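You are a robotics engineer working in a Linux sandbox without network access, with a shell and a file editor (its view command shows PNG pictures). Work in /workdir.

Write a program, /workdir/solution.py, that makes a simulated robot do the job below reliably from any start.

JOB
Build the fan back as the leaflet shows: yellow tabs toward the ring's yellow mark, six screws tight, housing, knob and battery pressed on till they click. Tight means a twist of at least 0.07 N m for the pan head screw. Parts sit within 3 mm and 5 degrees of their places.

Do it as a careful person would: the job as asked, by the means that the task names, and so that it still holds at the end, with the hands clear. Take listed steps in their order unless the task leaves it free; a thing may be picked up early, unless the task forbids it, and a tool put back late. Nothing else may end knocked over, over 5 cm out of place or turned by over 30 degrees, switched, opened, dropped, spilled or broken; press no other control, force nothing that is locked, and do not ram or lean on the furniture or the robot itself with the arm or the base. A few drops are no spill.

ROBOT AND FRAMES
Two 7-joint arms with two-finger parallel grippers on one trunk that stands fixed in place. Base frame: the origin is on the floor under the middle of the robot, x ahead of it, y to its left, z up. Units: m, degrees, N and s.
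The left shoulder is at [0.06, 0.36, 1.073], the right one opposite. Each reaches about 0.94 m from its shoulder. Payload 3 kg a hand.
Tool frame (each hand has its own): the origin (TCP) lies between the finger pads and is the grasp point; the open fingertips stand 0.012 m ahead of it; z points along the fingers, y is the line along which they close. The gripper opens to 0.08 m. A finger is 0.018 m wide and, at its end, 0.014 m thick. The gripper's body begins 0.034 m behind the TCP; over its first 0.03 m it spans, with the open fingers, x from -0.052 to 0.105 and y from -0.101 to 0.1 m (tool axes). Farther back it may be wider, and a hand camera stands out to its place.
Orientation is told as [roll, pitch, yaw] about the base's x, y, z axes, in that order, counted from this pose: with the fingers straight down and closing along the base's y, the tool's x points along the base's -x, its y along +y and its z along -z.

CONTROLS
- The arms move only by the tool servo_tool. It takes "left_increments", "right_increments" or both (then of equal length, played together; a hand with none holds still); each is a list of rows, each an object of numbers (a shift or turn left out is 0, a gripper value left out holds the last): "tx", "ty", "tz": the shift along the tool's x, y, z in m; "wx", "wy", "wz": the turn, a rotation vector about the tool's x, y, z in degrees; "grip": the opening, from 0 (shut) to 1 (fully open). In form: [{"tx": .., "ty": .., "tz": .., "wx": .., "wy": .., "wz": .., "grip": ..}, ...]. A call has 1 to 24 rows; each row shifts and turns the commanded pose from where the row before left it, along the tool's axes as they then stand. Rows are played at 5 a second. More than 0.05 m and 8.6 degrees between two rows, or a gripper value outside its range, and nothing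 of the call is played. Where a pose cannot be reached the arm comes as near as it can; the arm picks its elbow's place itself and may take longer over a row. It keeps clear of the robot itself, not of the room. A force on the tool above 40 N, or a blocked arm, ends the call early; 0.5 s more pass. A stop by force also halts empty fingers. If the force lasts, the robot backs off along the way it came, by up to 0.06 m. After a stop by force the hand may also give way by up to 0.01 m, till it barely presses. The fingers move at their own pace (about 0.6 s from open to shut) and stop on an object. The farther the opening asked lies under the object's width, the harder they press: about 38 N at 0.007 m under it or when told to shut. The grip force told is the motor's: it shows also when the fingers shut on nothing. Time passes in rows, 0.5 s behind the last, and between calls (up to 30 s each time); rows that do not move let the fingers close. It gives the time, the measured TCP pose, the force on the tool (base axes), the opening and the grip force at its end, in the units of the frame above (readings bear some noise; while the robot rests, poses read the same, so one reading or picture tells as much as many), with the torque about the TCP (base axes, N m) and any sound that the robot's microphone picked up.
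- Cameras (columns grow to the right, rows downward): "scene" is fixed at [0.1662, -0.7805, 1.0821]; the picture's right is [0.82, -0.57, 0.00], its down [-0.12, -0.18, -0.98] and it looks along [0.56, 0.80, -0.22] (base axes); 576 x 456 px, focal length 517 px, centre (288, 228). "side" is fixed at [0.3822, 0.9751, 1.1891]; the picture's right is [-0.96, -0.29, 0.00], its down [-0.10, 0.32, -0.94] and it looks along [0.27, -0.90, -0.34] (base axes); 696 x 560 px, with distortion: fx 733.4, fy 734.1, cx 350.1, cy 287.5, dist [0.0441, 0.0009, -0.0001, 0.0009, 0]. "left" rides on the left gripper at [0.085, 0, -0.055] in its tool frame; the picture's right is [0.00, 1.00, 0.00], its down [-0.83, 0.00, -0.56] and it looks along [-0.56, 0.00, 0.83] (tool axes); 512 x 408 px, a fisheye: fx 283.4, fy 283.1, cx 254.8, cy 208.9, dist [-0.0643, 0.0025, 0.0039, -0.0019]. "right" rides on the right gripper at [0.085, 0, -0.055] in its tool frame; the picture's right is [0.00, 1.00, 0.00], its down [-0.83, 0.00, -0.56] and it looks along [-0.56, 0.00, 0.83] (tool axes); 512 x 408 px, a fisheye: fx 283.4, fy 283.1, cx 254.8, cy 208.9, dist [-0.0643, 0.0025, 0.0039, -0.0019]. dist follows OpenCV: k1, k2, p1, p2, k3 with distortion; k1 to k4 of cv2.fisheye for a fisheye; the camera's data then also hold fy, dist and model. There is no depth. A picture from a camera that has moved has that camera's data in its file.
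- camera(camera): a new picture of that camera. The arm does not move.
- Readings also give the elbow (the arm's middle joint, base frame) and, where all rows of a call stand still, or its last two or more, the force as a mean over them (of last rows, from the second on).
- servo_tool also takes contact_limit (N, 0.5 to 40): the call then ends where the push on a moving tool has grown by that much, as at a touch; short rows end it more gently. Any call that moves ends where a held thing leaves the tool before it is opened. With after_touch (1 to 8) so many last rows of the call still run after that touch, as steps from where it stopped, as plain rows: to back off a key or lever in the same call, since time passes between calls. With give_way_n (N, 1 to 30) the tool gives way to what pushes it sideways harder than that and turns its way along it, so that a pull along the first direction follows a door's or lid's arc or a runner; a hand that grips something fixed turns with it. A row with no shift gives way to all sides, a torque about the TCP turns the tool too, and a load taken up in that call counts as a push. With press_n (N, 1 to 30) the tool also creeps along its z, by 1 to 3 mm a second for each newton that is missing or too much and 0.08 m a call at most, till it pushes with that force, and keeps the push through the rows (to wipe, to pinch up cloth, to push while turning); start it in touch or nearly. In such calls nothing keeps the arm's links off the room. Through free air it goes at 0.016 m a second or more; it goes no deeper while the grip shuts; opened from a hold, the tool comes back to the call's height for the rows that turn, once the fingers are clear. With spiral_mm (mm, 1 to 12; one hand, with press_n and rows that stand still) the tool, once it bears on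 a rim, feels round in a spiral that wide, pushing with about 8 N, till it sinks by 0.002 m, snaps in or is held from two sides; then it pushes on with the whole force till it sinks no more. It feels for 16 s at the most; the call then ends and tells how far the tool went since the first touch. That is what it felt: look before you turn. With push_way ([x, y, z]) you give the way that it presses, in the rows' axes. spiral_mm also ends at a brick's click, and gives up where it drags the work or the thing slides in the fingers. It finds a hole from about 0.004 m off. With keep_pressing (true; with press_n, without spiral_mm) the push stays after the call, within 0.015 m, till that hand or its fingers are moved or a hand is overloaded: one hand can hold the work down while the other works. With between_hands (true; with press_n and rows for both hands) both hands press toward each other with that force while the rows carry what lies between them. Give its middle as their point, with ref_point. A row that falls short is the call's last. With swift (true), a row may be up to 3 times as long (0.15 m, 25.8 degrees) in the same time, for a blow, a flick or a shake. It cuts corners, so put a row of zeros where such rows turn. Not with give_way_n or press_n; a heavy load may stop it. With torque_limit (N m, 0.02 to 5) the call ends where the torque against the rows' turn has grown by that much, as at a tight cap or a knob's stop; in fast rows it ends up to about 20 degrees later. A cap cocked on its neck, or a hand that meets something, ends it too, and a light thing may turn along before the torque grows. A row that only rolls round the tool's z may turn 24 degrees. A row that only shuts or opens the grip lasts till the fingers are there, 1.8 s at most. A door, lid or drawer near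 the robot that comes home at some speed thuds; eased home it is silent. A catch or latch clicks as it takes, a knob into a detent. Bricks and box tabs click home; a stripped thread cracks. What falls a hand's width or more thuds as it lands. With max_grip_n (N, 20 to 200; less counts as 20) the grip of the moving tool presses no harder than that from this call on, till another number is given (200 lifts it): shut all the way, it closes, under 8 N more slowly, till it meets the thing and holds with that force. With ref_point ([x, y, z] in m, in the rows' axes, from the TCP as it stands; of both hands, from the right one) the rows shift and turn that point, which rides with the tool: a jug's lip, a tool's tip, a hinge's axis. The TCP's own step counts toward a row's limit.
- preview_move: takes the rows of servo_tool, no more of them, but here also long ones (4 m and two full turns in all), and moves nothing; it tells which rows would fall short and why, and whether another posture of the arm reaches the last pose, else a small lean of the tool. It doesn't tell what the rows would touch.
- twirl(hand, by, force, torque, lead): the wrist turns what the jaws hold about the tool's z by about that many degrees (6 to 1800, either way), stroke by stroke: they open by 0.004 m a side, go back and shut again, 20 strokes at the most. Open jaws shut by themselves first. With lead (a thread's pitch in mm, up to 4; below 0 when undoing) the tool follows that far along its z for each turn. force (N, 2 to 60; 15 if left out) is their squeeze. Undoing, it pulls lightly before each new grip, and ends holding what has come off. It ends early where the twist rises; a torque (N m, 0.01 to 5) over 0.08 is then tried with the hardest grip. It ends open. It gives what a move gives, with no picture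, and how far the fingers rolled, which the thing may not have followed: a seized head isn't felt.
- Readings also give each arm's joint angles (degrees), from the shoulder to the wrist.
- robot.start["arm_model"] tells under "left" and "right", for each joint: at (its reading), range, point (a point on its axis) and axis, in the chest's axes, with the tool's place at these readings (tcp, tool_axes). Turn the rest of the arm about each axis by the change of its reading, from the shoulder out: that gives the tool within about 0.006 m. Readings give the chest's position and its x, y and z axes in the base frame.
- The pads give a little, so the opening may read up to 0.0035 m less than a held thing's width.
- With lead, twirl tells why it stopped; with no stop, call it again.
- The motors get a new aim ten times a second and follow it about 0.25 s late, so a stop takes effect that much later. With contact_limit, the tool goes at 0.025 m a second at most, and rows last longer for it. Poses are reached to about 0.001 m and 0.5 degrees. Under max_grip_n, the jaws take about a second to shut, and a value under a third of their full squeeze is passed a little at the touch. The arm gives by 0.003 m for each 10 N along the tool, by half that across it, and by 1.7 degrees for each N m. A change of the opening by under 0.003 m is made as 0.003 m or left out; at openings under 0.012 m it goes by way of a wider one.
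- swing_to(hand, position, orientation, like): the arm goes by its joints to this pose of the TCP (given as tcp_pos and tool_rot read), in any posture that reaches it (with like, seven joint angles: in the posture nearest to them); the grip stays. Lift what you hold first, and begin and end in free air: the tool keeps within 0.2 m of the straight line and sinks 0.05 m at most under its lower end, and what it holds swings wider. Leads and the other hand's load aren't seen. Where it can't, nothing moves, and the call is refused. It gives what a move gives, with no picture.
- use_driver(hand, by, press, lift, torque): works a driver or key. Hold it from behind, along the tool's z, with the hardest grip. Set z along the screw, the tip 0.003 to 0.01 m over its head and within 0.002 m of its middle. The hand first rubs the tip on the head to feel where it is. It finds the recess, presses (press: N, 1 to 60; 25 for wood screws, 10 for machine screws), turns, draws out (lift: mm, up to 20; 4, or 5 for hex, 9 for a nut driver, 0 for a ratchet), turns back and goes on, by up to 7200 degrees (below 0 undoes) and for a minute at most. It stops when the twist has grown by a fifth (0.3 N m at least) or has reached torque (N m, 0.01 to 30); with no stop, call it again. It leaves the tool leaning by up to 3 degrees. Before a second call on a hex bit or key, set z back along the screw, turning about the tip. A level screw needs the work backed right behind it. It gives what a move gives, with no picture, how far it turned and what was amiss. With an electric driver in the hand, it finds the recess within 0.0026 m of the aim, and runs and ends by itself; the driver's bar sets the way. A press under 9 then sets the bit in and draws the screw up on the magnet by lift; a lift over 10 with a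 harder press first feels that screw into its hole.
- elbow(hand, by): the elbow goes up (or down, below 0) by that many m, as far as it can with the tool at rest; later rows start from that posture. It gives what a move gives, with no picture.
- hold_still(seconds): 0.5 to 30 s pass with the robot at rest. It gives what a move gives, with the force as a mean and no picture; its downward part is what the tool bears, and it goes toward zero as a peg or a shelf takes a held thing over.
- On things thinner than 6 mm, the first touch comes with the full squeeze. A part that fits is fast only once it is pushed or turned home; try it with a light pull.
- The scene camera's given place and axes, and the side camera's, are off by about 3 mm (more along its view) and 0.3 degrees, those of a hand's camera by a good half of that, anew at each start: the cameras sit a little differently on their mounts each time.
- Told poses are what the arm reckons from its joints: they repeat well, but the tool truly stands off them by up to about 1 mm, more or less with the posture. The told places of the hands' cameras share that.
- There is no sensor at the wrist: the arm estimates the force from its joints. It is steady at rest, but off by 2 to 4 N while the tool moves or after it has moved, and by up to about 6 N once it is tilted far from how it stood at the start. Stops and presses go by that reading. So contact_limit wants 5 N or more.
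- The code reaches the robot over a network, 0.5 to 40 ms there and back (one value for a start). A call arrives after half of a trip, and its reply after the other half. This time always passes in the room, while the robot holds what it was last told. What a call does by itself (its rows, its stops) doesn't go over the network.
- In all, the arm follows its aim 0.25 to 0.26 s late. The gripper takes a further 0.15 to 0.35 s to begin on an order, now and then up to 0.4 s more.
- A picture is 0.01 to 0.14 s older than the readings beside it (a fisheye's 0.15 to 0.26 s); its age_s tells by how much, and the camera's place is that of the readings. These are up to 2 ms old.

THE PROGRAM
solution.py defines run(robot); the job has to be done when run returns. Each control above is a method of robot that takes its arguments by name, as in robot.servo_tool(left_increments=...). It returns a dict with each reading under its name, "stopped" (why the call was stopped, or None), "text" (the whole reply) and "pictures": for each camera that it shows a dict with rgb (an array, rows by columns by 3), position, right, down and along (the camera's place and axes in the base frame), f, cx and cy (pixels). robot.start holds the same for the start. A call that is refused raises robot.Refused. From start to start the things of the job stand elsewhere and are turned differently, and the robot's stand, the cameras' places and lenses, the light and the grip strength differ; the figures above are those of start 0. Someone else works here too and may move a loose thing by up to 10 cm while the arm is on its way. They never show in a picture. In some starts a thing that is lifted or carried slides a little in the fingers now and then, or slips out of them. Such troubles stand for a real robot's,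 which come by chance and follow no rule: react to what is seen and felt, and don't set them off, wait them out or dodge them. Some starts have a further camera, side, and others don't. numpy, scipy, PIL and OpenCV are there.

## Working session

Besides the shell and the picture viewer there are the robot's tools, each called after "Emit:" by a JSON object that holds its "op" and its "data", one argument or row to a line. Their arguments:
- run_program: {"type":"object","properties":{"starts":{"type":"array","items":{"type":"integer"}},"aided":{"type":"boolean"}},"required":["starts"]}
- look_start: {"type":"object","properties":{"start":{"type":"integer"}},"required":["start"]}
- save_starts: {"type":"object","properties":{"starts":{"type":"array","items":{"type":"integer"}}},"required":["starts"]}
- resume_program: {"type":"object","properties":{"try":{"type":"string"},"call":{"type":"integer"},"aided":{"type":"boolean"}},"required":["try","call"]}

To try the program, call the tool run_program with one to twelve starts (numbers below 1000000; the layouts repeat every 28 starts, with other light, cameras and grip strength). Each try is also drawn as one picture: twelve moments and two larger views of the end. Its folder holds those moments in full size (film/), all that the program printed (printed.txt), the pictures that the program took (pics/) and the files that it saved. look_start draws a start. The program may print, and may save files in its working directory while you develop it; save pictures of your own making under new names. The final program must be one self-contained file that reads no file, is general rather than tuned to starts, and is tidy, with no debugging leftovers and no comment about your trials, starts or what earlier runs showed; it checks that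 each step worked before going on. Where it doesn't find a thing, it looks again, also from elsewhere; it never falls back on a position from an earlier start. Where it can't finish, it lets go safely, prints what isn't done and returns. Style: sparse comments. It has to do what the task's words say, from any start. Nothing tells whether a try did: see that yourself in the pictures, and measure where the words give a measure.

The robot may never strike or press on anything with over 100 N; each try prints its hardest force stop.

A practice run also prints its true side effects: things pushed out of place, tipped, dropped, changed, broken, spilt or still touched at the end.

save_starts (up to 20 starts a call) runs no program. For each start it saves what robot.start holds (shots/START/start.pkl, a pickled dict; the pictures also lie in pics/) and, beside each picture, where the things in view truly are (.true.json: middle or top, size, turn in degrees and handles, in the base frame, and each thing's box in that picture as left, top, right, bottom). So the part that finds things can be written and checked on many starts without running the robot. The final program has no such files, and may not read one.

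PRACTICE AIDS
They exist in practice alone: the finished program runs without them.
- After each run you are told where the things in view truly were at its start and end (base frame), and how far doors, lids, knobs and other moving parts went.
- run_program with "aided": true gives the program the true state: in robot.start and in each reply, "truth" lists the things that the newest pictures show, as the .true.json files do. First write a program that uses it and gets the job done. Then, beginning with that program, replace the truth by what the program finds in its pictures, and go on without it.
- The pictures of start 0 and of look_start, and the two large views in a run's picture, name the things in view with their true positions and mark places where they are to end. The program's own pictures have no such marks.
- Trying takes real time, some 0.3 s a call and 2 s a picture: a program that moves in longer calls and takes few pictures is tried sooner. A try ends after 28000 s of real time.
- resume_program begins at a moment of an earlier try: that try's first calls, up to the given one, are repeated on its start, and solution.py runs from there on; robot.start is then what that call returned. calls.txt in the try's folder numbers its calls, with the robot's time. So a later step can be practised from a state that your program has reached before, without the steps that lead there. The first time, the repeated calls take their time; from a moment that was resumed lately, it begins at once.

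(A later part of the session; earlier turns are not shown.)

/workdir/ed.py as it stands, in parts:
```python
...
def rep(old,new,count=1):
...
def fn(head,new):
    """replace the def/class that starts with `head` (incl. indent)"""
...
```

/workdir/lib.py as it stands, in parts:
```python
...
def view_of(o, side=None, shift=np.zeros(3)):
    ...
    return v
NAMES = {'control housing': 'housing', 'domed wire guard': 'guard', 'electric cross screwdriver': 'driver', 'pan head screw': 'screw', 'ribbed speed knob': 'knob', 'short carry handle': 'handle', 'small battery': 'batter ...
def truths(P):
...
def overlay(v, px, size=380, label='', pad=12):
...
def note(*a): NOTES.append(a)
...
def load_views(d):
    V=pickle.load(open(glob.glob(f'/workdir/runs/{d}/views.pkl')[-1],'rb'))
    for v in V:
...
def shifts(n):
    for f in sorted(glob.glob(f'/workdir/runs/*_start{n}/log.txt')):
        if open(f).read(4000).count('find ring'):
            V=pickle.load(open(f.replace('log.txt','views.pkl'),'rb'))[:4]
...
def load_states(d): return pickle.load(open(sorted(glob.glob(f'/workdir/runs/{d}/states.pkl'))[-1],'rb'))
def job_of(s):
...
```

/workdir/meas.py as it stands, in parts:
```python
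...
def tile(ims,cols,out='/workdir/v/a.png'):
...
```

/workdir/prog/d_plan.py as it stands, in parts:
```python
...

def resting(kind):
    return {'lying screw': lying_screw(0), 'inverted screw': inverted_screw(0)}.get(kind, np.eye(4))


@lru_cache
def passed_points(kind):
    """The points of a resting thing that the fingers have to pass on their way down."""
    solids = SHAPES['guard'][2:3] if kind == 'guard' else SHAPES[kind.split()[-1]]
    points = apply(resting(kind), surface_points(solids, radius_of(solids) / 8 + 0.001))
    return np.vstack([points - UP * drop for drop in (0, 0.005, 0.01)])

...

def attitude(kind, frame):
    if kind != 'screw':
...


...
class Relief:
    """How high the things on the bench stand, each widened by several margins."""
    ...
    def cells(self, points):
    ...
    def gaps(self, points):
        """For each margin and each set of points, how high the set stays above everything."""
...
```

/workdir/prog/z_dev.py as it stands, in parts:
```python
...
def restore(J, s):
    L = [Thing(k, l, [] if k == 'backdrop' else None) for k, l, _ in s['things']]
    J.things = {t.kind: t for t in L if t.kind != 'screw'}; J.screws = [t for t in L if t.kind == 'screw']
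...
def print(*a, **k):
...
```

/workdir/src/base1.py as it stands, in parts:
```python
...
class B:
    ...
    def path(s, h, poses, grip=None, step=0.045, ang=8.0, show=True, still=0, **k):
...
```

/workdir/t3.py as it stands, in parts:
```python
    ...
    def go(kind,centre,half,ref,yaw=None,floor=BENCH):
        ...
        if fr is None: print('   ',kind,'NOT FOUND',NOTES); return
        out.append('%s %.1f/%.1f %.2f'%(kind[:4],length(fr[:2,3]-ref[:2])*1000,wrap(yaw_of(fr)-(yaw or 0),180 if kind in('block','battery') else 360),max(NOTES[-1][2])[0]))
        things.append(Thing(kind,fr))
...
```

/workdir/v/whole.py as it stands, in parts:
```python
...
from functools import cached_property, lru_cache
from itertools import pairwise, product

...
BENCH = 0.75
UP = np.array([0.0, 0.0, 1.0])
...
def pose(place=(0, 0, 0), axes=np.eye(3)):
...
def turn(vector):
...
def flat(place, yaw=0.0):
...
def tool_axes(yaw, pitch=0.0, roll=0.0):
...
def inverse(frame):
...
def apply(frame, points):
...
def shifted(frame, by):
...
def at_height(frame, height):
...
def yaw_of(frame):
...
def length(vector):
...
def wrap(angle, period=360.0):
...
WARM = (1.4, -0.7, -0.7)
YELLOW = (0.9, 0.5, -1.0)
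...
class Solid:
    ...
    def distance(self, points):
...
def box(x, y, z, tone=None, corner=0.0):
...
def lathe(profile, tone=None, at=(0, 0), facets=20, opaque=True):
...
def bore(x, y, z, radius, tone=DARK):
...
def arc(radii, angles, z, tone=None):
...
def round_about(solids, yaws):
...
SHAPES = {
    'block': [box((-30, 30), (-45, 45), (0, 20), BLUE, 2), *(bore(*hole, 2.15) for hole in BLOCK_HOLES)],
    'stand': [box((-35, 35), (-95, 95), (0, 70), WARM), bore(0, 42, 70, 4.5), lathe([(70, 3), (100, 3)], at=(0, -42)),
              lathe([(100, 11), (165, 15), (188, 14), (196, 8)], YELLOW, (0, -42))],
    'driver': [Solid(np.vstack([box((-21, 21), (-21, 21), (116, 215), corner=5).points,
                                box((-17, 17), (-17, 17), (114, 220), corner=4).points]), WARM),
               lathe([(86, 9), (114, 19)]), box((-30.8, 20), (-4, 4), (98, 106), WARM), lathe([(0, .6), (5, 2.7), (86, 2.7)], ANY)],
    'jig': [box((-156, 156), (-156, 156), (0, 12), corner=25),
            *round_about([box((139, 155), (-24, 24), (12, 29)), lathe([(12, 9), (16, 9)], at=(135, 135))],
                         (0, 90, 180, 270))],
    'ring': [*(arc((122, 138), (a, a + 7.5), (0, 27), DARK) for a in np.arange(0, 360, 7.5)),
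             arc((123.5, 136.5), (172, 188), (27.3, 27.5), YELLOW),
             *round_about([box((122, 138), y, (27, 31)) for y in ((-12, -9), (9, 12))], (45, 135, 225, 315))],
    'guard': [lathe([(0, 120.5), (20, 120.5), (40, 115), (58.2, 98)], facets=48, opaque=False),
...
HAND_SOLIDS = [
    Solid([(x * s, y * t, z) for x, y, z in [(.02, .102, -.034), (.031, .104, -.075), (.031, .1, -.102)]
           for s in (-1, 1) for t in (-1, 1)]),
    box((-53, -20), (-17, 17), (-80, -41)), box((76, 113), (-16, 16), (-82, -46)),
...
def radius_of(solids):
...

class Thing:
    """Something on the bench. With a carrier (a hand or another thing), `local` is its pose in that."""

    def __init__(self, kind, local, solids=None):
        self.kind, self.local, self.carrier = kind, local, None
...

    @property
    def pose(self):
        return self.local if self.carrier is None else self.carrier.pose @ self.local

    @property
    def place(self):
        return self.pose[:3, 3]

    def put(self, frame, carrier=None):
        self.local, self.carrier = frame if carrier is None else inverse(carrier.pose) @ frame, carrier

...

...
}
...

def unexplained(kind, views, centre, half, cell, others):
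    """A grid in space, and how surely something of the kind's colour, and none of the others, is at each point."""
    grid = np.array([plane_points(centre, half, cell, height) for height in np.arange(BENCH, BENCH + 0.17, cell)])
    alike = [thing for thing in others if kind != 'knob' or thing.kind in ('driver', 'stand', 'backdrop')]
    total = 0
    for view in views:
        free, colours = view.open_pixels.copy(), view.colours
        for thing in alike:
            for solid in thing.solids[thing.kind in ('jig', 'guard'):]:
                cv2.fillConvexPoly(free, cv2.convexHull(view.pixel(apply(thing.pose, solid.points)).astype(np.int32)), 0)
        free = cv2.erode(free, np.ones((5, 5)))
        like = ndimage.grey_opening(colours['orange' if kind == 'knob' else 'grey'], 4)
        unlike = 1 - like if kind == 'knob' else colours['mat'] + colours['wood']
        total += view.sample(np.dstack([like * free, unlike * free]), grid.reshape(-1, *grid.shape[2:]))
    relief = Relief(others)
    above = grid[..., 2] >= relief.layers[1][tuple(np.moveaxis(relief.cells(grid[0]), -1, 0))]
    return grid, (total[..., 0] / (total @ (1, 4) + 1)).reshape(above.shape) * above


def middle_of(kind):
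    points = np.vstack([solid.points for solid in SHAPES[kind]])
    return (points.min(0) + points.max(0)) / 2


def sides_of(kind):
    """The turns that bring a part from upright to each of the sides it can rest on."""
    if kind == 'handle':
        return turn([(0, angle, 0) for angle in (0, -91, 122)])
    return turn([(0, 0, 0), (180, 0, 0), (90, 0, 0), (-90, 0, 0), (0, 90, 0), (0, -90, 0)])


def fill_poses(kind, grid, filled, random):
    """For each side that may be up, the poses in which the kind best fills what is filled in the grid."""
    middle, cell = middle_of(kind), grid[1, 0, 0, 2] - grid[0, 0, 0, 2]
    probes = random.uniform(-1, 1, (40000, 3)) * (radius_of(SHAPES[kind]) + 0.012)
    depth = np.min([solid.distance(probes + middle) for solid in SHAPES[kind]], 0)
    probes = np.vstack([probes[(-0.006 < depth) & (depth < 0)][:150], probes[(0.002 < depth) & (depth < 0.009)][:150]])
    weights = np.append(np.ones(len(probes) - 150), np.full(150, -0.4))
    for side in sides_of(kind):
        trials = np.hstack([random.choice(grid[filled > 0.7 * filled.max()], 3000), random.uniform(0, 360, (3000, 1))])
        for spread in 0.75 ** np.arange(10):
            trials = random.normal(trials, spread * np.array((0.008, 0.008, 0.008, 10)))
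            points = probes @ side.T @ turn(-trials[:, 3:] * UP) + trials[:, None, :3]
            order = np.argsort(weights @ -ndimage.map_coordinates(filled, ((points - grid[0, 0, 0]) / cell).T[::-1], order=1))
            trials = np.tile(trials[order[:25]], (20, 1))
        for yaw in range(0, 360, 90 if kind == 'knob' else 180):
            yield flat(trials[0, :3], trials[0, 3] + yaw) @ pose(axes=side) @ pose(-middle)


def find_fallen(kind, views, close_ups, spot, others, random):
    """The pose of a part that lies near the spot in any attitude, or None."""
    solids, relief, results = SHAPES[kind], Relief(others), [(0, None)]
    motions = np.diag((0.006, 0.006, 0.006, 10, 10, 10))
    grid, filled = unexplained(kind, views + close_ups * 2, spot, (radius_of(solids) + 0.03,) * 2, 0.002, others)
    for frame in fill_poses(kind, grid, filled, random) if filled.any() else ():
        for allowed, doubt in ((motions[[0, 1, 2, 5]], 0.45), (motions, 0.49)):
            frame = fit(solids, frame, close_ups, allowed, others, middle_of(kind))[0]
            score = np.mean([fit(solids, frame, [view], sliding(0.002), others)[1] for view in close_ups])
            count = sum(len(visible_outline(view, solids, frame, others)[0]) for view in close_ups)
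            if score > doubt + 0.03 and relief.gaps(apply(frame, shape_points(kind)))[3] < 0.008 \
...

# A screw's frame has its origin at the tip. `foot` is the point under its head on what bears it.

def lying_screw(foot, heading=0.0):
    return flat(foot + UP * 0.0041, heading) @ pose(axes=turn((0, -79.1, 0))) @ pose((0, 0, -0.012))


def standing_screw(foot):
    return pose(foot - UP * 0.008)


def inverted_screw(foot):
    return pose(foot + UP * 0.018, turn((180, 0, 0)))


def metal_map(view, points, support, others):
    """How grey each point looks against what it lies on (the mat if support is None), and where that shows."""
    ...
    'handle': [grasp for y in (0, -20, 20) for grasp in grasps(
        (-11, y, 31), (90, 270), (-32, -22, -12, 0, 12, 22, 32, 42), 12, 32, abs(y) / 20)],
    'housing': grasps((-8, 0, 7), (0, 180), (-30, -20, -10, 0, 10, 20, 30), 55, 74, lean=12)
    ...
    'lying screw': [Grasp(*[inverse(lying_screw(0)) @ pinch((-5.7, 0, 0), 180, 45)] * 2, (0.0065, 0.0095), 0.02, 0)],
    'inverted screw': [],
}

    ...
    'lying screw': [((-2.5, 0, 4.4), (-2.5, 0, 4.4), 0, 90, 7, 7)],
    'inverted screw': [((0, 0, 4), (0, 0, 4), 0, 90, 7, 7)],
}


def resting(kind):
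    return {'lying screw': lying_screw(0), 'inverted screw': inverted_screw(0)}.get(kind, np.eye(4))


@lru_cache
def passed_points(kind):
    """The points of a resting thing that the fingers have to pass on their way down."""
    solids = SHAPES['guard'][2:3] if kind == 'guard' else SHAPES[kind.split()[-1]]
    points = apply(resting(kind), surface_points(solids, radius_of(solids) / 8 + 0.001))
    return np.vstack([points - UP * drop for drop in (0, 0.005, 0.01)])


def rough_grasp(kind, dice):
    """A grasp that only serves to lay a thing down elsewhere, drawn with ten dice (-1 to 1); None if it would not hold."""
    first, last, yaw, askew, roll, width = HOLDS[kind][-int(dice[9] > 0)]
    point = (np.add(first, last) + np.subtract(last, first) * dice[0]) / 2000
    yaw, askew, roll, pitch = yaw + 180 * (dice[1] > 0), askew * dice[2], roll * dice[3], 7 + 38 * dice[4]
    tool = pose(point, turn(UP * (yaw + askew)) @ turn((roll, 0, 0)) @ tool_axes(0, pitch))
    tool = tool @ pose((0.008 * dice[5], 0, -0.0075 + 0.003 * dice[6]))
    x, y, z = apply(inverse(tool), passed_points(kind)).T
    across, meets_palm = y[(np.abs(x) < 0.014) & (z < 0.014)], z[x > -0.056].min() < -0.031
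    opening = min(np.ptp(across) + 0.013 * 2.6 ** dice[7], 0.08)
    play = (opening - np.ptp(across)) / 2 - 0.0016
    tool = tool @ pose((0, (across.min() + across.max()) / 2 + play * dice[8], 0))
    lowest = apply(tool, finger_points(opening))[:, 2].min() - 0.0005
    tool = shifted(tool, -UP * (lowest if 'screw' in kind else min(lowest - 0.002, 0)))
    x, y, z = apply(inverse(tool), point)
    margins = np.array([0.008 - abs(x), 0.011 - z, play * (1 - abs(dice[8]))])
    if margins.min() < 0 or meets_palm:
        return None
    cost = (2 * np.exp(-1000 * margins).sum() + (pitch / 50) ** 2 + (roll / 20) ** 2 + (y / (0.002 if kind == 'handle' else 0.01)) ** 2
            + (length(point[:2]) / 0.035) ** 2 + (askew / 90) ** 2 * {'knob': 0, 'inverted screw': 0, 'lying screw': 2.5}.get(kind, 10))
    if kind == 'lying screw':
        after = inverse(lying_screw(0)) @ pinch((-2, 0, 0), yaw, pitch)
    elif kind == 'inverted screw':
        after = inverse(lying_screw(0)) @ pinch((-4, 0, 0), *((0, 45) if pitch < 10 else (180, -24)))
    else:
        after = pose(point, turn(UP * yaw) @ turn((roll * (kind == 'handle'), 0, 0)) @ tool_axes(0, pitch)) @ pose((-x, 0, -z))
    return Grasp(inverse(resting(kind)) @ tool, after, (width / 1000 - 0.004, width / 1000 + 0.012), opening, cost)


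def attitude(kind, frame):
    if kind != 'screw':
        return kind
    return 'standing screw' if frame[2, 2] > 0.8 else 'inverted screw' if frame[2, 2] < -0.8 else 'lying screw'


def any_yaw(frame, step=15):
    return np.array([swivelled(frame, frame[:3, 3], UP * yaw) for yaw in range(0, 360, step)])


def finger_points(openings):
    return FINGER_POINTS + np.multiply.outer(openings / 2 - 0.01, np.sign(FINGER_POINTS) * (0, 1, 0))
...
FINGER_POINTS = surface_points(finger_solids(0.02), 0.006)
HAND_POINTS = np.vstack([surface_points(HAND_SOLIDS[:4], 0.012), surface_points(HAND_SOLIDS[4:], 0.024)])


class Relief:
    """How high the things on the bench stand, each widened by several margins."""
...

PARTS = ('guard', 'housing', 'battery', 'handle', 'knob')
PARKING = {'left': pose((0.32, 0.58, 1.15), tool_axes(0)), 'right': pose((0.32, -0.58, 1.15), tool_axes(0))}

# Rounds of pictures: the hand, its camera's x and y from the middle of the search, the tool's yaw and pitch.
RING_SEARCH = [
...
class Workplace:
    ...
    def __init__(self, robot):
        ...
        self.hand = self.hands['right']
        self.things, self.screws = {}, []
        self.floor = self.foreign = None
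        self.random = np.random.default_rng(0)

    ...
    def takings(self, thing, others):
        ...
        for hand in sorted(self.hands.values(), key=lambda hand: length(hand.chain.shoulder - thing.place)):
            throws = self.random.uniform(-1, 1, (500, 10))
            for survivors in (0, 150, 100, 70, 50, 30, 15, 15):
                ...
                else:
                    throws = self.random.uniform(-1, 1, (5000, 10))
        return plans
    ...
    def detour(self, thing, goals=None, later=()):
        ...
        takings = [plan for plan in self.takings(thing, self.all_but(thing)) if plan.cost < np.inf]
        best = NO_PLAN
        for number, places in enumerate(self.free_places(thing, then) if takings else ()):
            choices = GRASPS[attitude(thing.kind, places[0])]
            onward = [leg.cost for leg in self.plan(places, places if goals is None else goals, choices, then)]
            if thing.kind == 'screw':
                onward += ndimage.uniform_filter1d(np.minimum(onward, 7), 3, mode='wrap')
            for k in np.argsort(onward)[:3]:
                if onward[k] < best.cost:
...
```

View /workdir/v/a.png

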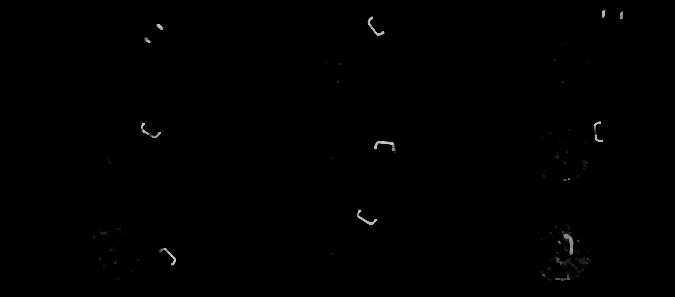

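```bash
cd /workdir && cat > e2.py <<'E'
from ed import *
# --- things start nowhere
rep('''class Thing:
    """Something on the bench. With a carrier (a hand or another thing), `local` is its pose in that."""

    def __init__(self, kind, local, solids=None):''','''NOWHERE = pose((9, 9, 0))


class Thing:
    """Something on the bench. With a carrier (a hand or another thing), `local` is its pose in that."""

    def __init__(self, kind, local=NOWHERE, solids=None):''')
rep('''    def put(self, frame, carrier=None):''','''    @property
    def lost(self):
        return self.local is NOWHERE

    def put(self, frame, carrier=None):''')
# --- resting attitudes move to the geometry part
rep('''# A screw's frame has its origin at the tip. `foot` is the point under its head on what bears it.

def lying_screw(foot, heading=0.0):
    return flat(foot + UP * 0.0041, heading) @ pose(axes=turn((0, -79.1, 0))) @ pose((0, 0, -0.012))


def standing_screw(foot):
    return pose(foot - UP * 0.008)


def inverted_screw(foot):
    return pose(foot + UP * 0.018, turn((180, 0, 0)))


''','')
fn('def middle_of(','')
fn('def sides_of(','')
fn('def attitude(','')
fn('def resting(','')
rep('''NOWHERE = pose((9, 9, 0))
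''','''def middle_of(kind):
    points = np.vstack([solid.points for solid in SHAPES[kind]])
    return (points.min(0) + points.max(0)) / 2


@lru_cache
def shape_points(kind):
    return surface_points(SHAPES[kind], 0.012)


def grounded(kind, frames):
    """The poses shifted so that the thing's middle is over the origin and its lowest point at height 0."""
    frames = shifted(frames, -apply(frames, middle_of(kind)))
    return shifted(frames, -apply(frames, shape_points(kind)).min(-2) * UP)


# A screw's frame has its origin at the tip. `foot` is the point under its head on what bears it.

def lying_screw(foot, heading=0.0):
    return flat(foot + UP * 0.0041, heading) @ pose(axes=turn((0, -79.1, 0))) @ pose((0, 0, -0.012))


def standing_screw(foot):
    return pose(foot - UP * 0.008)


def inverted_screw(foot):
    return pose(foot + UP * 0.018, turn((180, 0, 0)))


# The attitudes that things can rest in.
PARTS = ('guard', 'housing', 'battery', 'handle', 'knob')
TUMBLES = {'inverted': (180, 0, 0), 'left': (-90, 0, 0), 'right': (90, 0, 0), 'prone': (0, 90, 0), 'supine': (0, -90, 0)}
RESTS = {
    **{kind: np.eye(4) for kind in (*PARTS, 'driver')},
    **{f'{name} {kind}': grounded(kind, pose(axes=turn(TUMBLES[name])))
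       for kind, name in product(('housing', 'battery', 'knob'), TUMBLES)},
    'prone handle': grounded('handle', pose(axes=turn((0, 122, 0)))),
    'supine handle': grounded('handle', pose(axes=turn((0, -91, 0)))),
    'lying screw': lying_screw(0), 'standing screw': standing_screw(0), 'inverted screw': inverted_screw(0),
}


def attitudes(kind):
    return [name for name in RESTS if name.endswith(kind)]


def attitude(kind, frame):
    return max(attitudes(kind), key=lambda name: RESTS[name][2, :3] @ frame[2, :3])


NOWHERE = pose((9, 9, 0))
''')
s=open('prog/d_plan.py').read().replace('''@lru_cache
def shape_points(kind):
    return surface_points(SHAPES[kind], 0.012)


''',''); open('prog/d_plan.py','w').write(s)
rep('''

PARTS = ('guard', 'housing', 'battery', 'handle', 'knob')
PARKING''','''

PARKING''')
rep('''    @property
    def lost(self):''','''    @property
    def attitude(self):
        return attitude(self.kind, self.pose)

    @property
    def fallen(self):
        return self.kind in PARTS and self.attitude != self.kind

    @property
    def lost(self):''')
# --- vision of fallen parts
fn('def unexplained(','''
def unexplained(kind, views, centre, half, cell, others):
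    """A grid in space, how surely something of the kind's colour is at each point, and its height over the others."""
    grid = np.array([plane_points(centre, half, cell, height) for height in np.arange(BENCH, BENCH + 0.17, cell)])
    colour = CUES[kind][0][1]
    alike = [thing for thing in others if colour == 'grey' or thing.kind in ('driver', 'stand', 'backdrop')]
    total = 0
    for view in views:
        free, colours = view.open_pixels.copy(), view.colours
        for thing in alike:
            for solid in thing.solids[thing.kind in ('jig', 'guard'):]:
                cv2.fillConvexPoly(free, cv2.convexHull(view.pixel(apply(thing.pose, solid.points)).astype(np.int32)), 0)
        free = cv2.erode(free, np.ones((5, 5)))
        like = ndimage.grey_opening(colours[colour], 4)
        unlike = colours['mat'] + colours['wood'] if colour == 'grey' else 1 - like
        total += view.sample(np.dstack([like * free, unlike * free]), grid.reshape(-1, *grid.shape[2:]))
    relief = Relief(others)
    heights = grid[..., 2] - relief.layers[1][tuple(np.moveaxis(relief.cells(grid[0]), -1, 0))]
    return grid, (total[..., 0] / (total @ (1, 4) + 1)).reshape(heights.shape) * (heights >= 0), heights


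def stray_spots(kind, views, centre, half, others):
    """Up to three places where something of the kind's colour lies that is none of the others."""
    grid, filled, heights = unexplained(kind, views, centre, half, 0.005, others)
    amount = ndimage.grey_opening((filled * (heights < (0.1 if kind == 'guard' else 0.02))).max(0), 2) ** 3
    for _ in range(3):
        smooth = ndimage.gaussian_filter(amount, 1 if kind == 'knob' else 3)
        if smooth.max() > 0.08:
            near = amount * (length(grid[0] - grid[0].reshape(-1, 3)[smooth.argmax()]) < min(1.8 * radius_of(SHAPES[kind]), 0.13))
            yield np.average(grid.reshape(-1, 3), 0, (near * filled ** 3).ravel())
            amount -= near
''')
fn('def fill_poses(','''
def fill_poses(kind, grid, filled, random):
    """For each attitude, the poses in which the kind best fills what is filled in the grid."""
    solids = [solid for solid in SHAPES[kind] if kind != 'guard' or solid.tone == YELLOW]
    middle, cell = middle_of(kind) if kind != 'guard' else np.array((-0.08, 0, 0.065)), grid[1, 0, 0, 2] - grid[0, 0, 0, 2]
    probes = random.uniform(-1, 1, (40000, 3)) * min(radius_of(solids) + 0.012, 0.07)
    depth = np.min([solid.distance(probes + middle) for solid in solids], 0)
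    probes = np.vstack([probes[(-0.006 < depth) & (depth < 0)][:150], probes[(0.002 < depth) & (depth < 0.009)][:150]])
    weights = np.append(np.ones(len(probes) - 150), np.full(150, -0.4))
    for axes in (RESTS[name][:3, :3] for name in attitudes(kind)):
        trials = np.hstack([random.choice(grid[filled > 0.7 * filled.max()], 3000), random.uniform(0, 360, (3000, 1))])
        for spread in 0.75 ** np.arange(10):
            trials = random.normal(trials, spread * np.array((0.008, 0.008, 0.008, 10)))
            points = probes @ axes.T @ turn(-trials[:, 3:] * UP) + trials[:, None, :3]
            order = np.argsort(weights @ -ndimage.map_coordinates(filled, ((points - grid[0, 0, 0]) / cell).T[::-1], order=1))
            trials = np.tile(trials[order[:25]], (20, 1))
        for yaw in range(0, 360, 90 if kind == 'knob' else 180):
            yield flat(trials[0, :3], trials[0, 3] + yaw) @ pose(axes=axes) @ pose(-middle)
''')
fn('def find_fallen(','''
def find_stray(kind, views, close_ups, spot, others, random):
    """The pose of a part that lies near the spot in any attitude, or None."""
    solids, relief, results = SHAPES[kind], Relief(others), [(0, None)]
    motions = np.diag((0.006, 0.006, 0.006, 10, 10, 10))
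    grid, filled, _ = unexplained(kind, views + close_ups * 2, spot, (radius_of(solids) + 0.03,) * 2, 0.002, others)
    for frame in fill_poses(kind, grid, filled, random) if filled.any() else ():
        for allowed, doubt in ((motions[[0, 1, 2, 5]], 0.45), (motions, 0.49)):
            frame = fit(solids, frame, close_ups, allowed, others, middle_of(kind))[0]
            score = np.mean([fit(solids, frame, [view], sliding(0.002), others)[1] for view in close_ups])
            count = sum(len(visible_outline(view, solids, frame, others)[0]) for view in close_ups)
            points = apply(frame, shape_points(kind))
            if score > doubt + 0.03 and relief.gaps(points)[3] < 0.008 and points[:, 2].min() > BENCH - 0.005:
                results.append(((score - doubt) * count ** (1 if kind == 'knob' else 0.3), frame))
                note('fallen', kind, frame, score, count, results[-1][0])
    return max(results, key=lambda result: result[0])[1]
''')
E
python e2.py && grep -n "attitude(\|resting(\|in self.things\|self.things\[" prog/*.py | cut -c1-170
```

```text
prog/a_geom.py:307:def attitude(kind, frame):
prog/a_geom.py:330:    def attitude(self):
prog/a_geom.py:331:        return attitude(self.kind, self.pose)
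prog/b_wsight.py:387:    return max(results, key=lambda result: result[1] + 0.03 * (attitude('screw', result[0]) == likely))
prog/d_plan.py:66:    points = apply(resting(kind), surface_points(solids, radius_of(solids) / 8 + 0.001))
prog/d_plan.py:96:    return Grasp(inverse(resting(kind)) @ tool, after, (width / 1000 - 0.004, width / 1000 + 0.012), opening, cost)
prog/e_work.py:31:        return self.things[name]
prog/e_work.py:143:                                     [other for other in others if other is not support], attitude('screw', thing.pose))
prog/e_work.py:146:                thing.carrier = self['block'] if attitude('screw', frame) == 'standing screw' else None
prog/e_work.py:165:        if name not in self.things:
prog/e_work.py:168:                self.things[name] = Thing(name, frame)
prog/e_work.py:169:        return name in self.things
prog/e_work.py:183:                self.things['jig'] = Thing('jig', at_height(self['ring'].pose, BENCH))
prog/e_work.py:192:        if 'jig' not in self.things:
prog/e_work.py:194:        self.things = {name: thing for name, thing in self.things.items() if name not in PARTS or thing.carrier}
prog/e_work.py:200:            if 'stand' not in self.things and self.locate('full stand', views, *(whole if number else right)):
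prog/e_work.py:205:            missing += ['stand'] * ('stand' not in self.things)
prog/e_work.py:218:            self.things['backdrop'] = Thing('backdrop', np.eye(4), wedges)
prog/e_work.py:234:                screw.put(frame, self['block'] if attitude('screw', frame) == 'standing screw' else None)
prog/e_work.py:275:        choices = GRASPS[attitude(thing.kind, thing.pose)]
prog/e_work.py:280:        kind, relief, plans = attitude(thing.kind, thing.pose), Relief(others), [NO_PLAN]
prog/e_work.py:318:            choices = GRASPS[attitude(thing.kind, places[0])]
prog/f_job.py:250:            held = places if attitude(thing.kind, thing.local) == thing.kind else np.array(
prog/z_dev.py:36:    elif what == 'plan': log(' plan', attitude(a[0].kind, a[0].pose), mm(a[0].place), a[1].hand and a[1].hand.side, '%.1f' % a[1].cost, 'direct' if a[2] 
prog/z_dev.py:53:    elif what == 'screws': log('  screws', [(round(float(s), 2), *([] if f is None else [attitude('screw', f)[0], *(apply(f, (0, 0, .009))[:2] * 1000).ro
```

```bash
cd /workdir && export OMP_NUM_THREADS=1 OPENBLAS_NUM_THREADS=1 && cat > e3.py <<'E'
from ed import *
rep("apply(resting(kind), surface_points","apply(RESTS[kind], surface_points")
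rep('''    'inverted screw': [],
''','')
rep("(-11, y, 31), (90, 270)","(-11, y, 27), (90, 270)")
rep('''    'inverted screw': [((0, 0, 4), (0, 0, 4), 0, 90, 7, 7)],
}
''','''    'inverted screw': [((0, 0, 4), (0, 0, 4), 0, 90, 7, 7)],
}
# Where a fallen part may be held: between two corners (mm), the axis along which the pads close, and the width.
FALLEN_HOLDS = {
    'handle': [((-11, y, 20), (-11, y, 22), 1, 12.4) for y in (-45, 45)],
    'housing': [((-46, 0, 5), (46, 0, 20), 1, 55), ((0, -22, 16.5), (42, 22, 16.5), 2, 33)],
    'knob': [((0, 0, 6), (0, 0, 12), axis, 23) for axis in (0, 1)],
    'battery': [((0, -17, 13), (0, 17, 32), 0, 64), ((-24, 0, 13), (24, 0, 32), 1, 50), ((-22, -15, 22), (22, 15, 22), 2, 44)],
}
HOLDS.update({
    name: [(*apply(RESTS[name], np.divide(corners, 1000)) * 1000, yaw_of(RESTS[name][:, axis:]) - 90, 4, 3, width)
           for *corners, axis, width in holds if abs(RESTS[name][2, axis]) < 0.5]
    for kind, holds in FALLEN_HOLDS.items() for name in attitudes(kind)[1:]})
''')
fn('def rough_grasp(','''
def rough_grasp(kind, dice):
    """A grasp that only serves to lay a thing down elsewhere, drawn with twelve dice (-1 to 1); None if it would not hold."""
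    first, last, yaw, askew, roll, width = HOLDS[kind][-int(dice[0] > 0)]
    point = (np.add(first, last) + np.subtract(last, first) * dice[9:]) / 2000
    yaw, askew, roll, pitch = yaw + 180 * (dice[1] > 0), askew * dice[2], roll * dice[3], 46 * dice[4]
    tool = pose(point, turn(UP * (yaw + askew)) @ turn((roll, 0, 0)) @ tool_axes(0, pitch))
    tool = tool @ pose((0.008 * dice[5], 0, -0.0075 + 0.003 * dice[6]))
    x, y, z = apply(inverse(tool), passed_points(kind)).T
    across, meets_palm = y[(np.abs(x) < 0.014) & (z < 0.014)], z[x > -0.056].min() < -0.031
    opening = min(np.ptp(across) + 0.013 * 2.6 ** dice[7], 0.08)
    play = (opening - np.ptp(across)) / 2 - 0.0016
    tool = tool @ pose((0, (across.min() + across.max()) / 2 + play * dice[8], 0))
    lowest = apply(tool, finger_points(opening))[:, 2].min() - 0.0005
    tool = shifted(tool, -UP * (lowest if 'screw' in kind else min(lowest - 0.002, 0)))
    x, y, z = apply(inverse(tool), point)
    margins = np.array([0.008 - abs(x), 0.011 - z, play * (1 - abs(dice[8]))])
    if margins.min() < 0 or meets_palm:
        return None
    cost = (2 * np.exp(-1000 * margins).sum() + (roll / 20) ** 2 + (y / (0.002 if 'handle' in kind else 0.01)) ** 2
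            + (askew / 90) ** 2 * {'knob': 0, 'inverted screw': 0, 'lying screw': 2.5}.get(kind, 10))
    if kind == 'lying screw':
        after = inverse(lying_screw(0)) @ pinch((-2, 0, 0), yaw, pitch)
    elif kind == 'inverted screw':
        after = inverse(lying_screw(0)) @ pinch((-4, 0, 0), *((0, 45) if pitch < 10 else (180, -24)))
    else:
        after = pose(point, turn(UP * yaw) @ turn((roll * (kind == 'handle'), 0, 0)) @ tool_axes(0, pitch))
        after = inverse(RESTS[kind]) @ after @ pose((-x, 0, -z))
    cost += (pitch / 50) ** 2 + (length(point[:2]) / 0.035) ** 2 if kind in PARTS or 'screw' in kind else tipping(kind, after)[0]
    return Grasp(inverse(RESTS[kind]) @ tool, after, (width / 1000 - 0.004, width / 1000 + 0.012), opening, cost)


def tipping(fallen, tool):
    """The cost of letting a fallen part go, held by the tool, so that it settles on a better side, and its pose for that."""
    kind = fallen.split()[-1]
    frames = grounded(kind, PITCHED_TOOLS @ inverse(tool))
    ups = np.array([RESTS[name][2, :3] for name in attitudes(kind) if name != fallen])
    costs = (np.arccos(np.clip(frames[:, 2, :3] @ ups.T, -1, 1)) / 0.3) ** 2 + 5 * np.maximum(RESTS[fallen][2, 2] + 1 - ups[:, 2], 0)
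    costs = costs.min(1) + 99 * (apply(frames @ tool, HAND_PROFILE)[..., 2].min(1) < 0)
    return costs.min(), frames[costs.argmin()]
''')
rep('''surface_points(HAND_SOLIDS[4:], 0.024)])
''','''surface_points(HAND_SOLIDS[4:], 0.024)])
HAND_PROFILE = np.array([(-57, 0, -37), (-9.5, 0, 13), (9.5, 0, 13), (117, 0, -42)]) / 1000
PITCHED_TOOLS = np.array([pose(axes=tool_axes(0, pitch)) for pitch in range(-46, 47, 2)])
''')
rep("(500, 10)","(600, 12)"); rep("(5000, 10)","(6000, 12)")
# workplace
rep('''        self.things, self.screws = {}, []
        self.floor = self.foreign = None
''','''        self.things, self.screws = {kind: Thing(kind) for kind in ('jig', 'ring', 'block', 'stand', 'driver', *PARTS)}, []
        self.floor = self.foreign = self.handled = None
''')
rep("attitude('screw', thing.pose))","thing.attitude)")
rep('''        choices = GRASPS[attitude(thing.kind, thing.pose)]
        return self.plan(thing.pose[None], goals, choices, Relief''','''        return self.plan(thing.pose[None], goals, GRASPS.get(thing.attitude), Relief''')
rep("kind, relief, plans = attitude(thing.kind, thing.pose),","kind, relief, plans = thing.attitude,")
rep('''        best = NO_PLAN
        for number, places in enumerate(self.free_places(thing, then) if takings else ()):
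''','''        best = NO_PLAN
        if thing.fallen:
            legs = [self.plan(thing.pose[None], places @ tipping(thing.attitude, plan.grasp.after)[1], [plan.grasp], now)[0]
                    for places in islice(self.free_places(thing, then), 6) for plan in takings[:4]]
            return min(legs, key=lambda leg: leg.cost, default=best)
        for number, places in enumerate(self.free_places(thing, then) if takings else ()):
''')
rep("from itertools import pairwise, product","from itertools import islice, pairwise, product")
E
python e3.py && cat > t43.py <<'E'
from lib import *
ims=[]
for d in ('041_start9','040_start146'):
    V=load_views(d); S=load_states(d); J=job_of(S['states'][0])
    e=[e for e in S['events'] if e['what']=='update'][0]; v=view_of(V[e['view']])
    P=apply(J['jig'].pose,plane_points((0,0),(.19,.19),.0006,.02).reshape(-1,3)).reshape(633,633,3)
    im=np.uint8(255*(v.sample(v.rgb,P)[...,::-1]/255)**.7).copy()
    for s in SHAPES['jig']:
        c=apply(J['jig'].pose,s.points); c=apply(inverse(J['jig'].pose),v.point(v.pixel(c),BENCH+.02))[:,:2]
        cv2.polylines(im,[cv2.convexHull(np.int32(c/.0006+316.5))],True,(0,0,255),1)
    ims.append(im)
tile(ims,2)
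E
python t43.py
```

```text
(no output)
```

View /workdir/v/a.png

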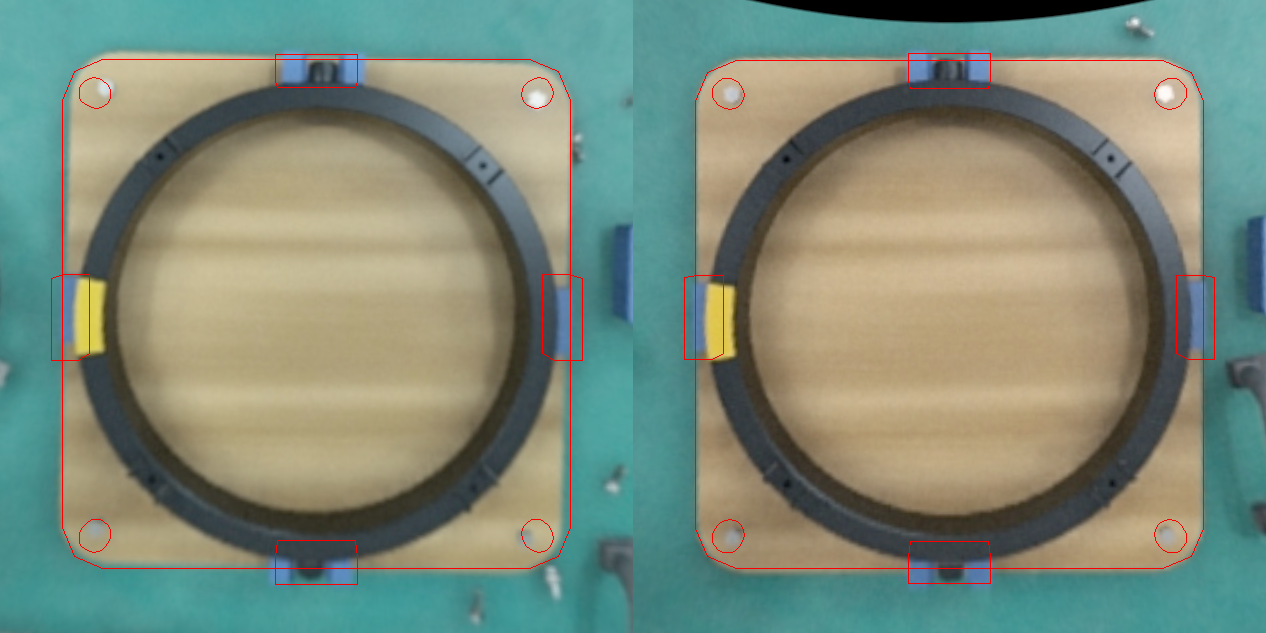

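```bash
cd /workdir && export OMP_NUM_THREADS=1 OPENBLAS_NUM_THREADS=1 && python - <<'E'
from ed import *
rep("L = [Thing(k, l, [] if k == 'backdrop' else None) for k, l, _ in s['things']]","L = [Thing(k, NOWHERE if l[0, 3] == 9 else l, [] if k == 'backdrop' else None) for k, l, _ in s['things']]")
E
cat > t43.py <<'E'
from lib import *
acc=0;n=0
for f in sorted(glob.glob('runs/0[34]*/views.pkl')):
    d=f.split('/')[1]
    if 'find ring' not in open(f.replace('views.pkl','log.txt')).read(3000): continue
    S=load_states(d); e=[e for e in S['events'] if e['what']=='update'][0]; V=load_views(d); o=V[e['view']]; v=view_of(o)
    T=[t for t in o['truth'] if t['name']=='rim ring']
    if not T: continue
    F=flat((*T[0]['centre'][:2],BENCH),T[0]['yaw'])
    ims=[]
    for z in (.012,.027):
        P=apply(F,plane_points((0,0),(.18,.18),.0006,z).reshape(-1,3)).reshape(601,601,3); ims.append(v.sample(v.rgb,P))
    acc=acc+np.hstack(ims); n+=1; print('%s %.1f/%.1f'%(d[9:],T[0]['yaw'],wrap(T[0]['yaw']-yaw_of(e['frame']))),end='; ')
im=np.uint8(255*(acc[...,::-1]/n/255)**.7).copy()
for k in (140,150,160):
    for s in (-1,1):
        c=int(300+s*k/.6+.5); im[c,::6]=0,0,255; im[::6,c]=0,0,255; im[::6,c+601]=0,0,255
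cv2.imwrite('v/a.png',im)
E
python t43.py
```

```text
11 -90.0/-100.0; 13 -90.0/147.5; 14 -90.0/47.4; 2 -90.0/-115.2; 21 -90.0/72.9; 3 -90.0/-86.0; 12 -90.0/-52.6; 19 -90.0/33.7; 21 -90.0/67.5; 3 -90.0/-88.1; 6 -90.0/-51.3; 9 -90.0/-156.5; 19 -90.0/-0.2; 4 -90.0/0.2; 9 -90.0/-0.0; 92 -90.0/-0.2; 103 -90.0/-0.1; 9 -90.0/0.4; 91 -90.0/0.1; 92 -90.0/-0.1; 112 -90.0/-0.1; 113 -90.0/-0.0; 117 -90.0/0.2; 120 -90.0/0.2; 127 -90.0/0.1; 129 -90.0/0.2; 130 -90.0/0.4; 135 -90.0/-0.3; 14 -90.0/0.1; 2 -90.0/0.1; 24 -90.0/0.4; 26 -90.0/-0.0; 10 -90.0/-0.0; 17 -90.0/-0.0; 22 -90.0/0.1; 25 -90.0/0.0; 142 -90.0/-0.0; 143 -90.0/0.4; 144 -90.0/-0.1; 146 -90.0/-0.0; 149 -90.0/-0.1; 150 -90.0/0.0; 152 -90.0/-0.0; 154 -90.0/-0.2; 156 -90.0/-0.1; 160 -90.0/0.1; 161 -90.0/-0.1; 164 -90.0/0.1; 1 -90.0/0.0; 11 -90.0/-0.1; 13 -90.0/0.2; 15 -90.0/0.2; 17 -90.0/-0.1; 18 -90.0/0.5; 19 -90.0/-0.2; 3 -90.0/0.2; 5 -90.0/-0.0; 9 -90.0/1.6; 
```

View /workdir/v/a.png

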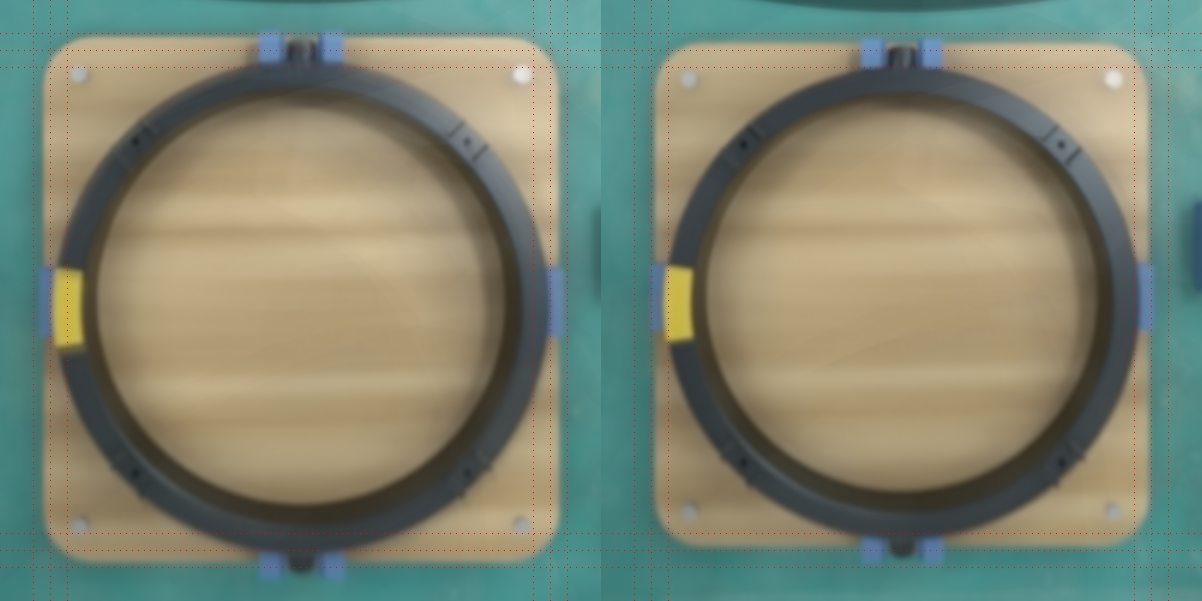

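```bash
cd /workdir && export OMP_NUM_THREADS=1 OPENBLAS_NUM_THREADS=1 && python - <<'E'
from ed import *
rep('''    'jig': [box((-156, 156), (-156, 156), (0, 12), corner=25),
            *round_about([box((139, 155), (-24, 24), (12, 29)), lathe([(12, 9), (16, 9)], at=(135, 135))],
                         (0, 90, 180, 270))],''','''    'jig': [box((-155, 155), (-158, 158), (0, 12), WARM, 27),
            *round_about([box((139, 151), (-21, 21), (12, 29)), box((-25, 25), (139, 158), (12, 29)),
                          *(lathe([(12, 7), (16, 7)], at=(132.5, y)) for y in (-135, 135))], (0, 180))],''')
E
cat > t44.py <<'E'
from lib import *
import os
if not os.path.exists('v/rings.pkl'):
    C=[]
    for f in sorted(glob.glob('runs/0[34]*/views.pkl'))[12:]:
        d=f.split('/')[1]
        if 'find ring' not in open(f.replace('views.pkl','log.txt')).read(3000): continue
        S=load_states(d); e=[e for e in S['events'] if e['what']=='update'][0]; V=load_views(d); o=V[e['view']]
        T=[t for t in o['truth'] if t['name']=='rim ring']
        if T and abs(e['frame'][2,3]-.762)<1e-4: C.append((d,o,flat((*T[0]['centre'][:2],BENCH),T[0]['yaw'])))
    pickle.dump(C,open('v/rings.pkl','wb'))
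C=pickle.load(open('v/rings.pkl','rb')); rng=np.random.default_rng(0); E=[]; ims=[]
for d,o,F in C:
    v=view_of(o); S=F@flat((*rng.uniform(-.003,.003,2),0),rng.uniform(-3,3)); R=Thing('ring',at_height(S,.762))
    j,s=fit(SHAPES['jig'],S,[v],sliding(.005,4),[R]); r,s2=fit(SHAPES['ring'],at_height(S,.762),[v],sliding(.005,4),[Thing('jig',j)])
    E.append([*(j-F)[:2,3]*1000,yaw_of(j)+90,s,*(r-F)[:2,3]*1000,yaw_of(r)+90,s2])
    if len(ims)<2 or d=='041_start9':
        p=visible_outline(v,SHAPES['ring'],at_height(F,.762),[],1.5)[0]
        for c in ((-.13,0,.04),(.092,-.092,.04)): ims.append(overlay(v,v.pixel(p[length(p-apply(F,c))<.03]),300))
E=np.array(E); print(len(E)); [print(f(E,0).round(2)) for f in (np.mean,np.std,np.min,np.max)]; tile(ims,6)
E
python t44.py
```

```text
46
[-0.65 -0.32 -0.01  0.88 -0.42 -0.33 -0.02  0.75]
[0.85 0.89 0.13 0.01 0.77 0.78 1.18 0.02]
[-2.81 -1.99 -0.31  0.84 -2.43 -1.76 -2.11  0.68]
[1.14 2.46 0.23 0.89 1.08 2.09 2.02 0.79]
```

View /workdir/v/a.png

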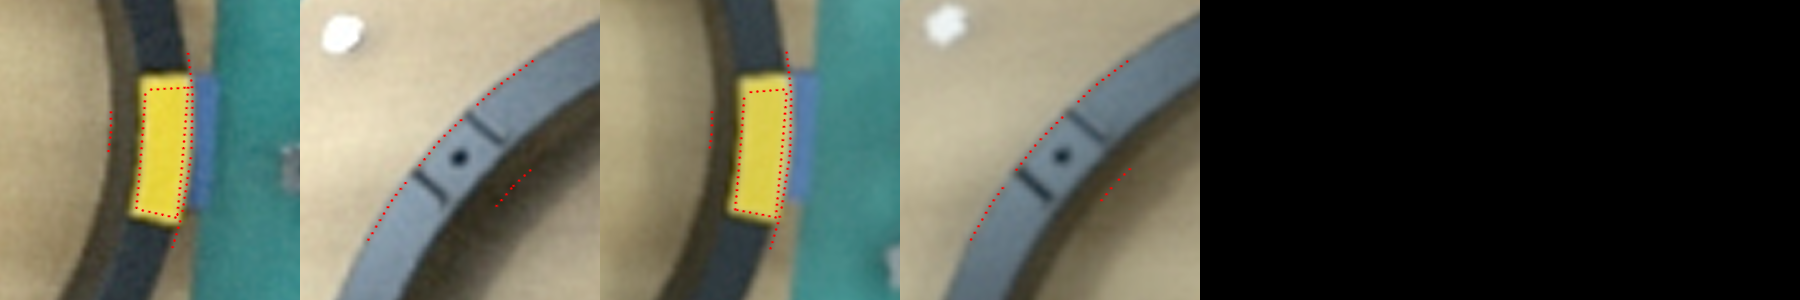

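```bash
cd /workdir && export OMP_NUM_THREADS=1 OPENBLAS_NUM_THREADS=1 && python - <<'E'
from ed import *
rep('''             arc((123.5, 136.5), (172, 188), (27.3, 27.5), YELLOW),
             *round_about([box((122, 138), y, (27, 31)) for y in ((-12, -9), (9, 12))], (45, 135, 225, 315))],''','''             arc((122, 138), (170.2, 180, 189.8), (27.3, 29.5), YELLOW),
             *round_about([bore(130, 0, 27, 2.2), *(box((122, 138), y, (27, 31)) for y in ((-12, -9), (9, 12)))],
                          (45, 135, 225, 315))],''')
E
python t44.py
```

```text
46
[-0.65 -0.32 -0.01  0.88 -0.42 -0.36  0.01  0.78]
[0.85 0.89 0.13 0.01 0.77 0.79 0.17 0.03]
[-2.81 -1.99 -0.31  0.84 -2.3  -1.86 -0.39  0.71]
[1.14 2.46 0.23 0.89 1.04 2.09 0.44 0.82]
```

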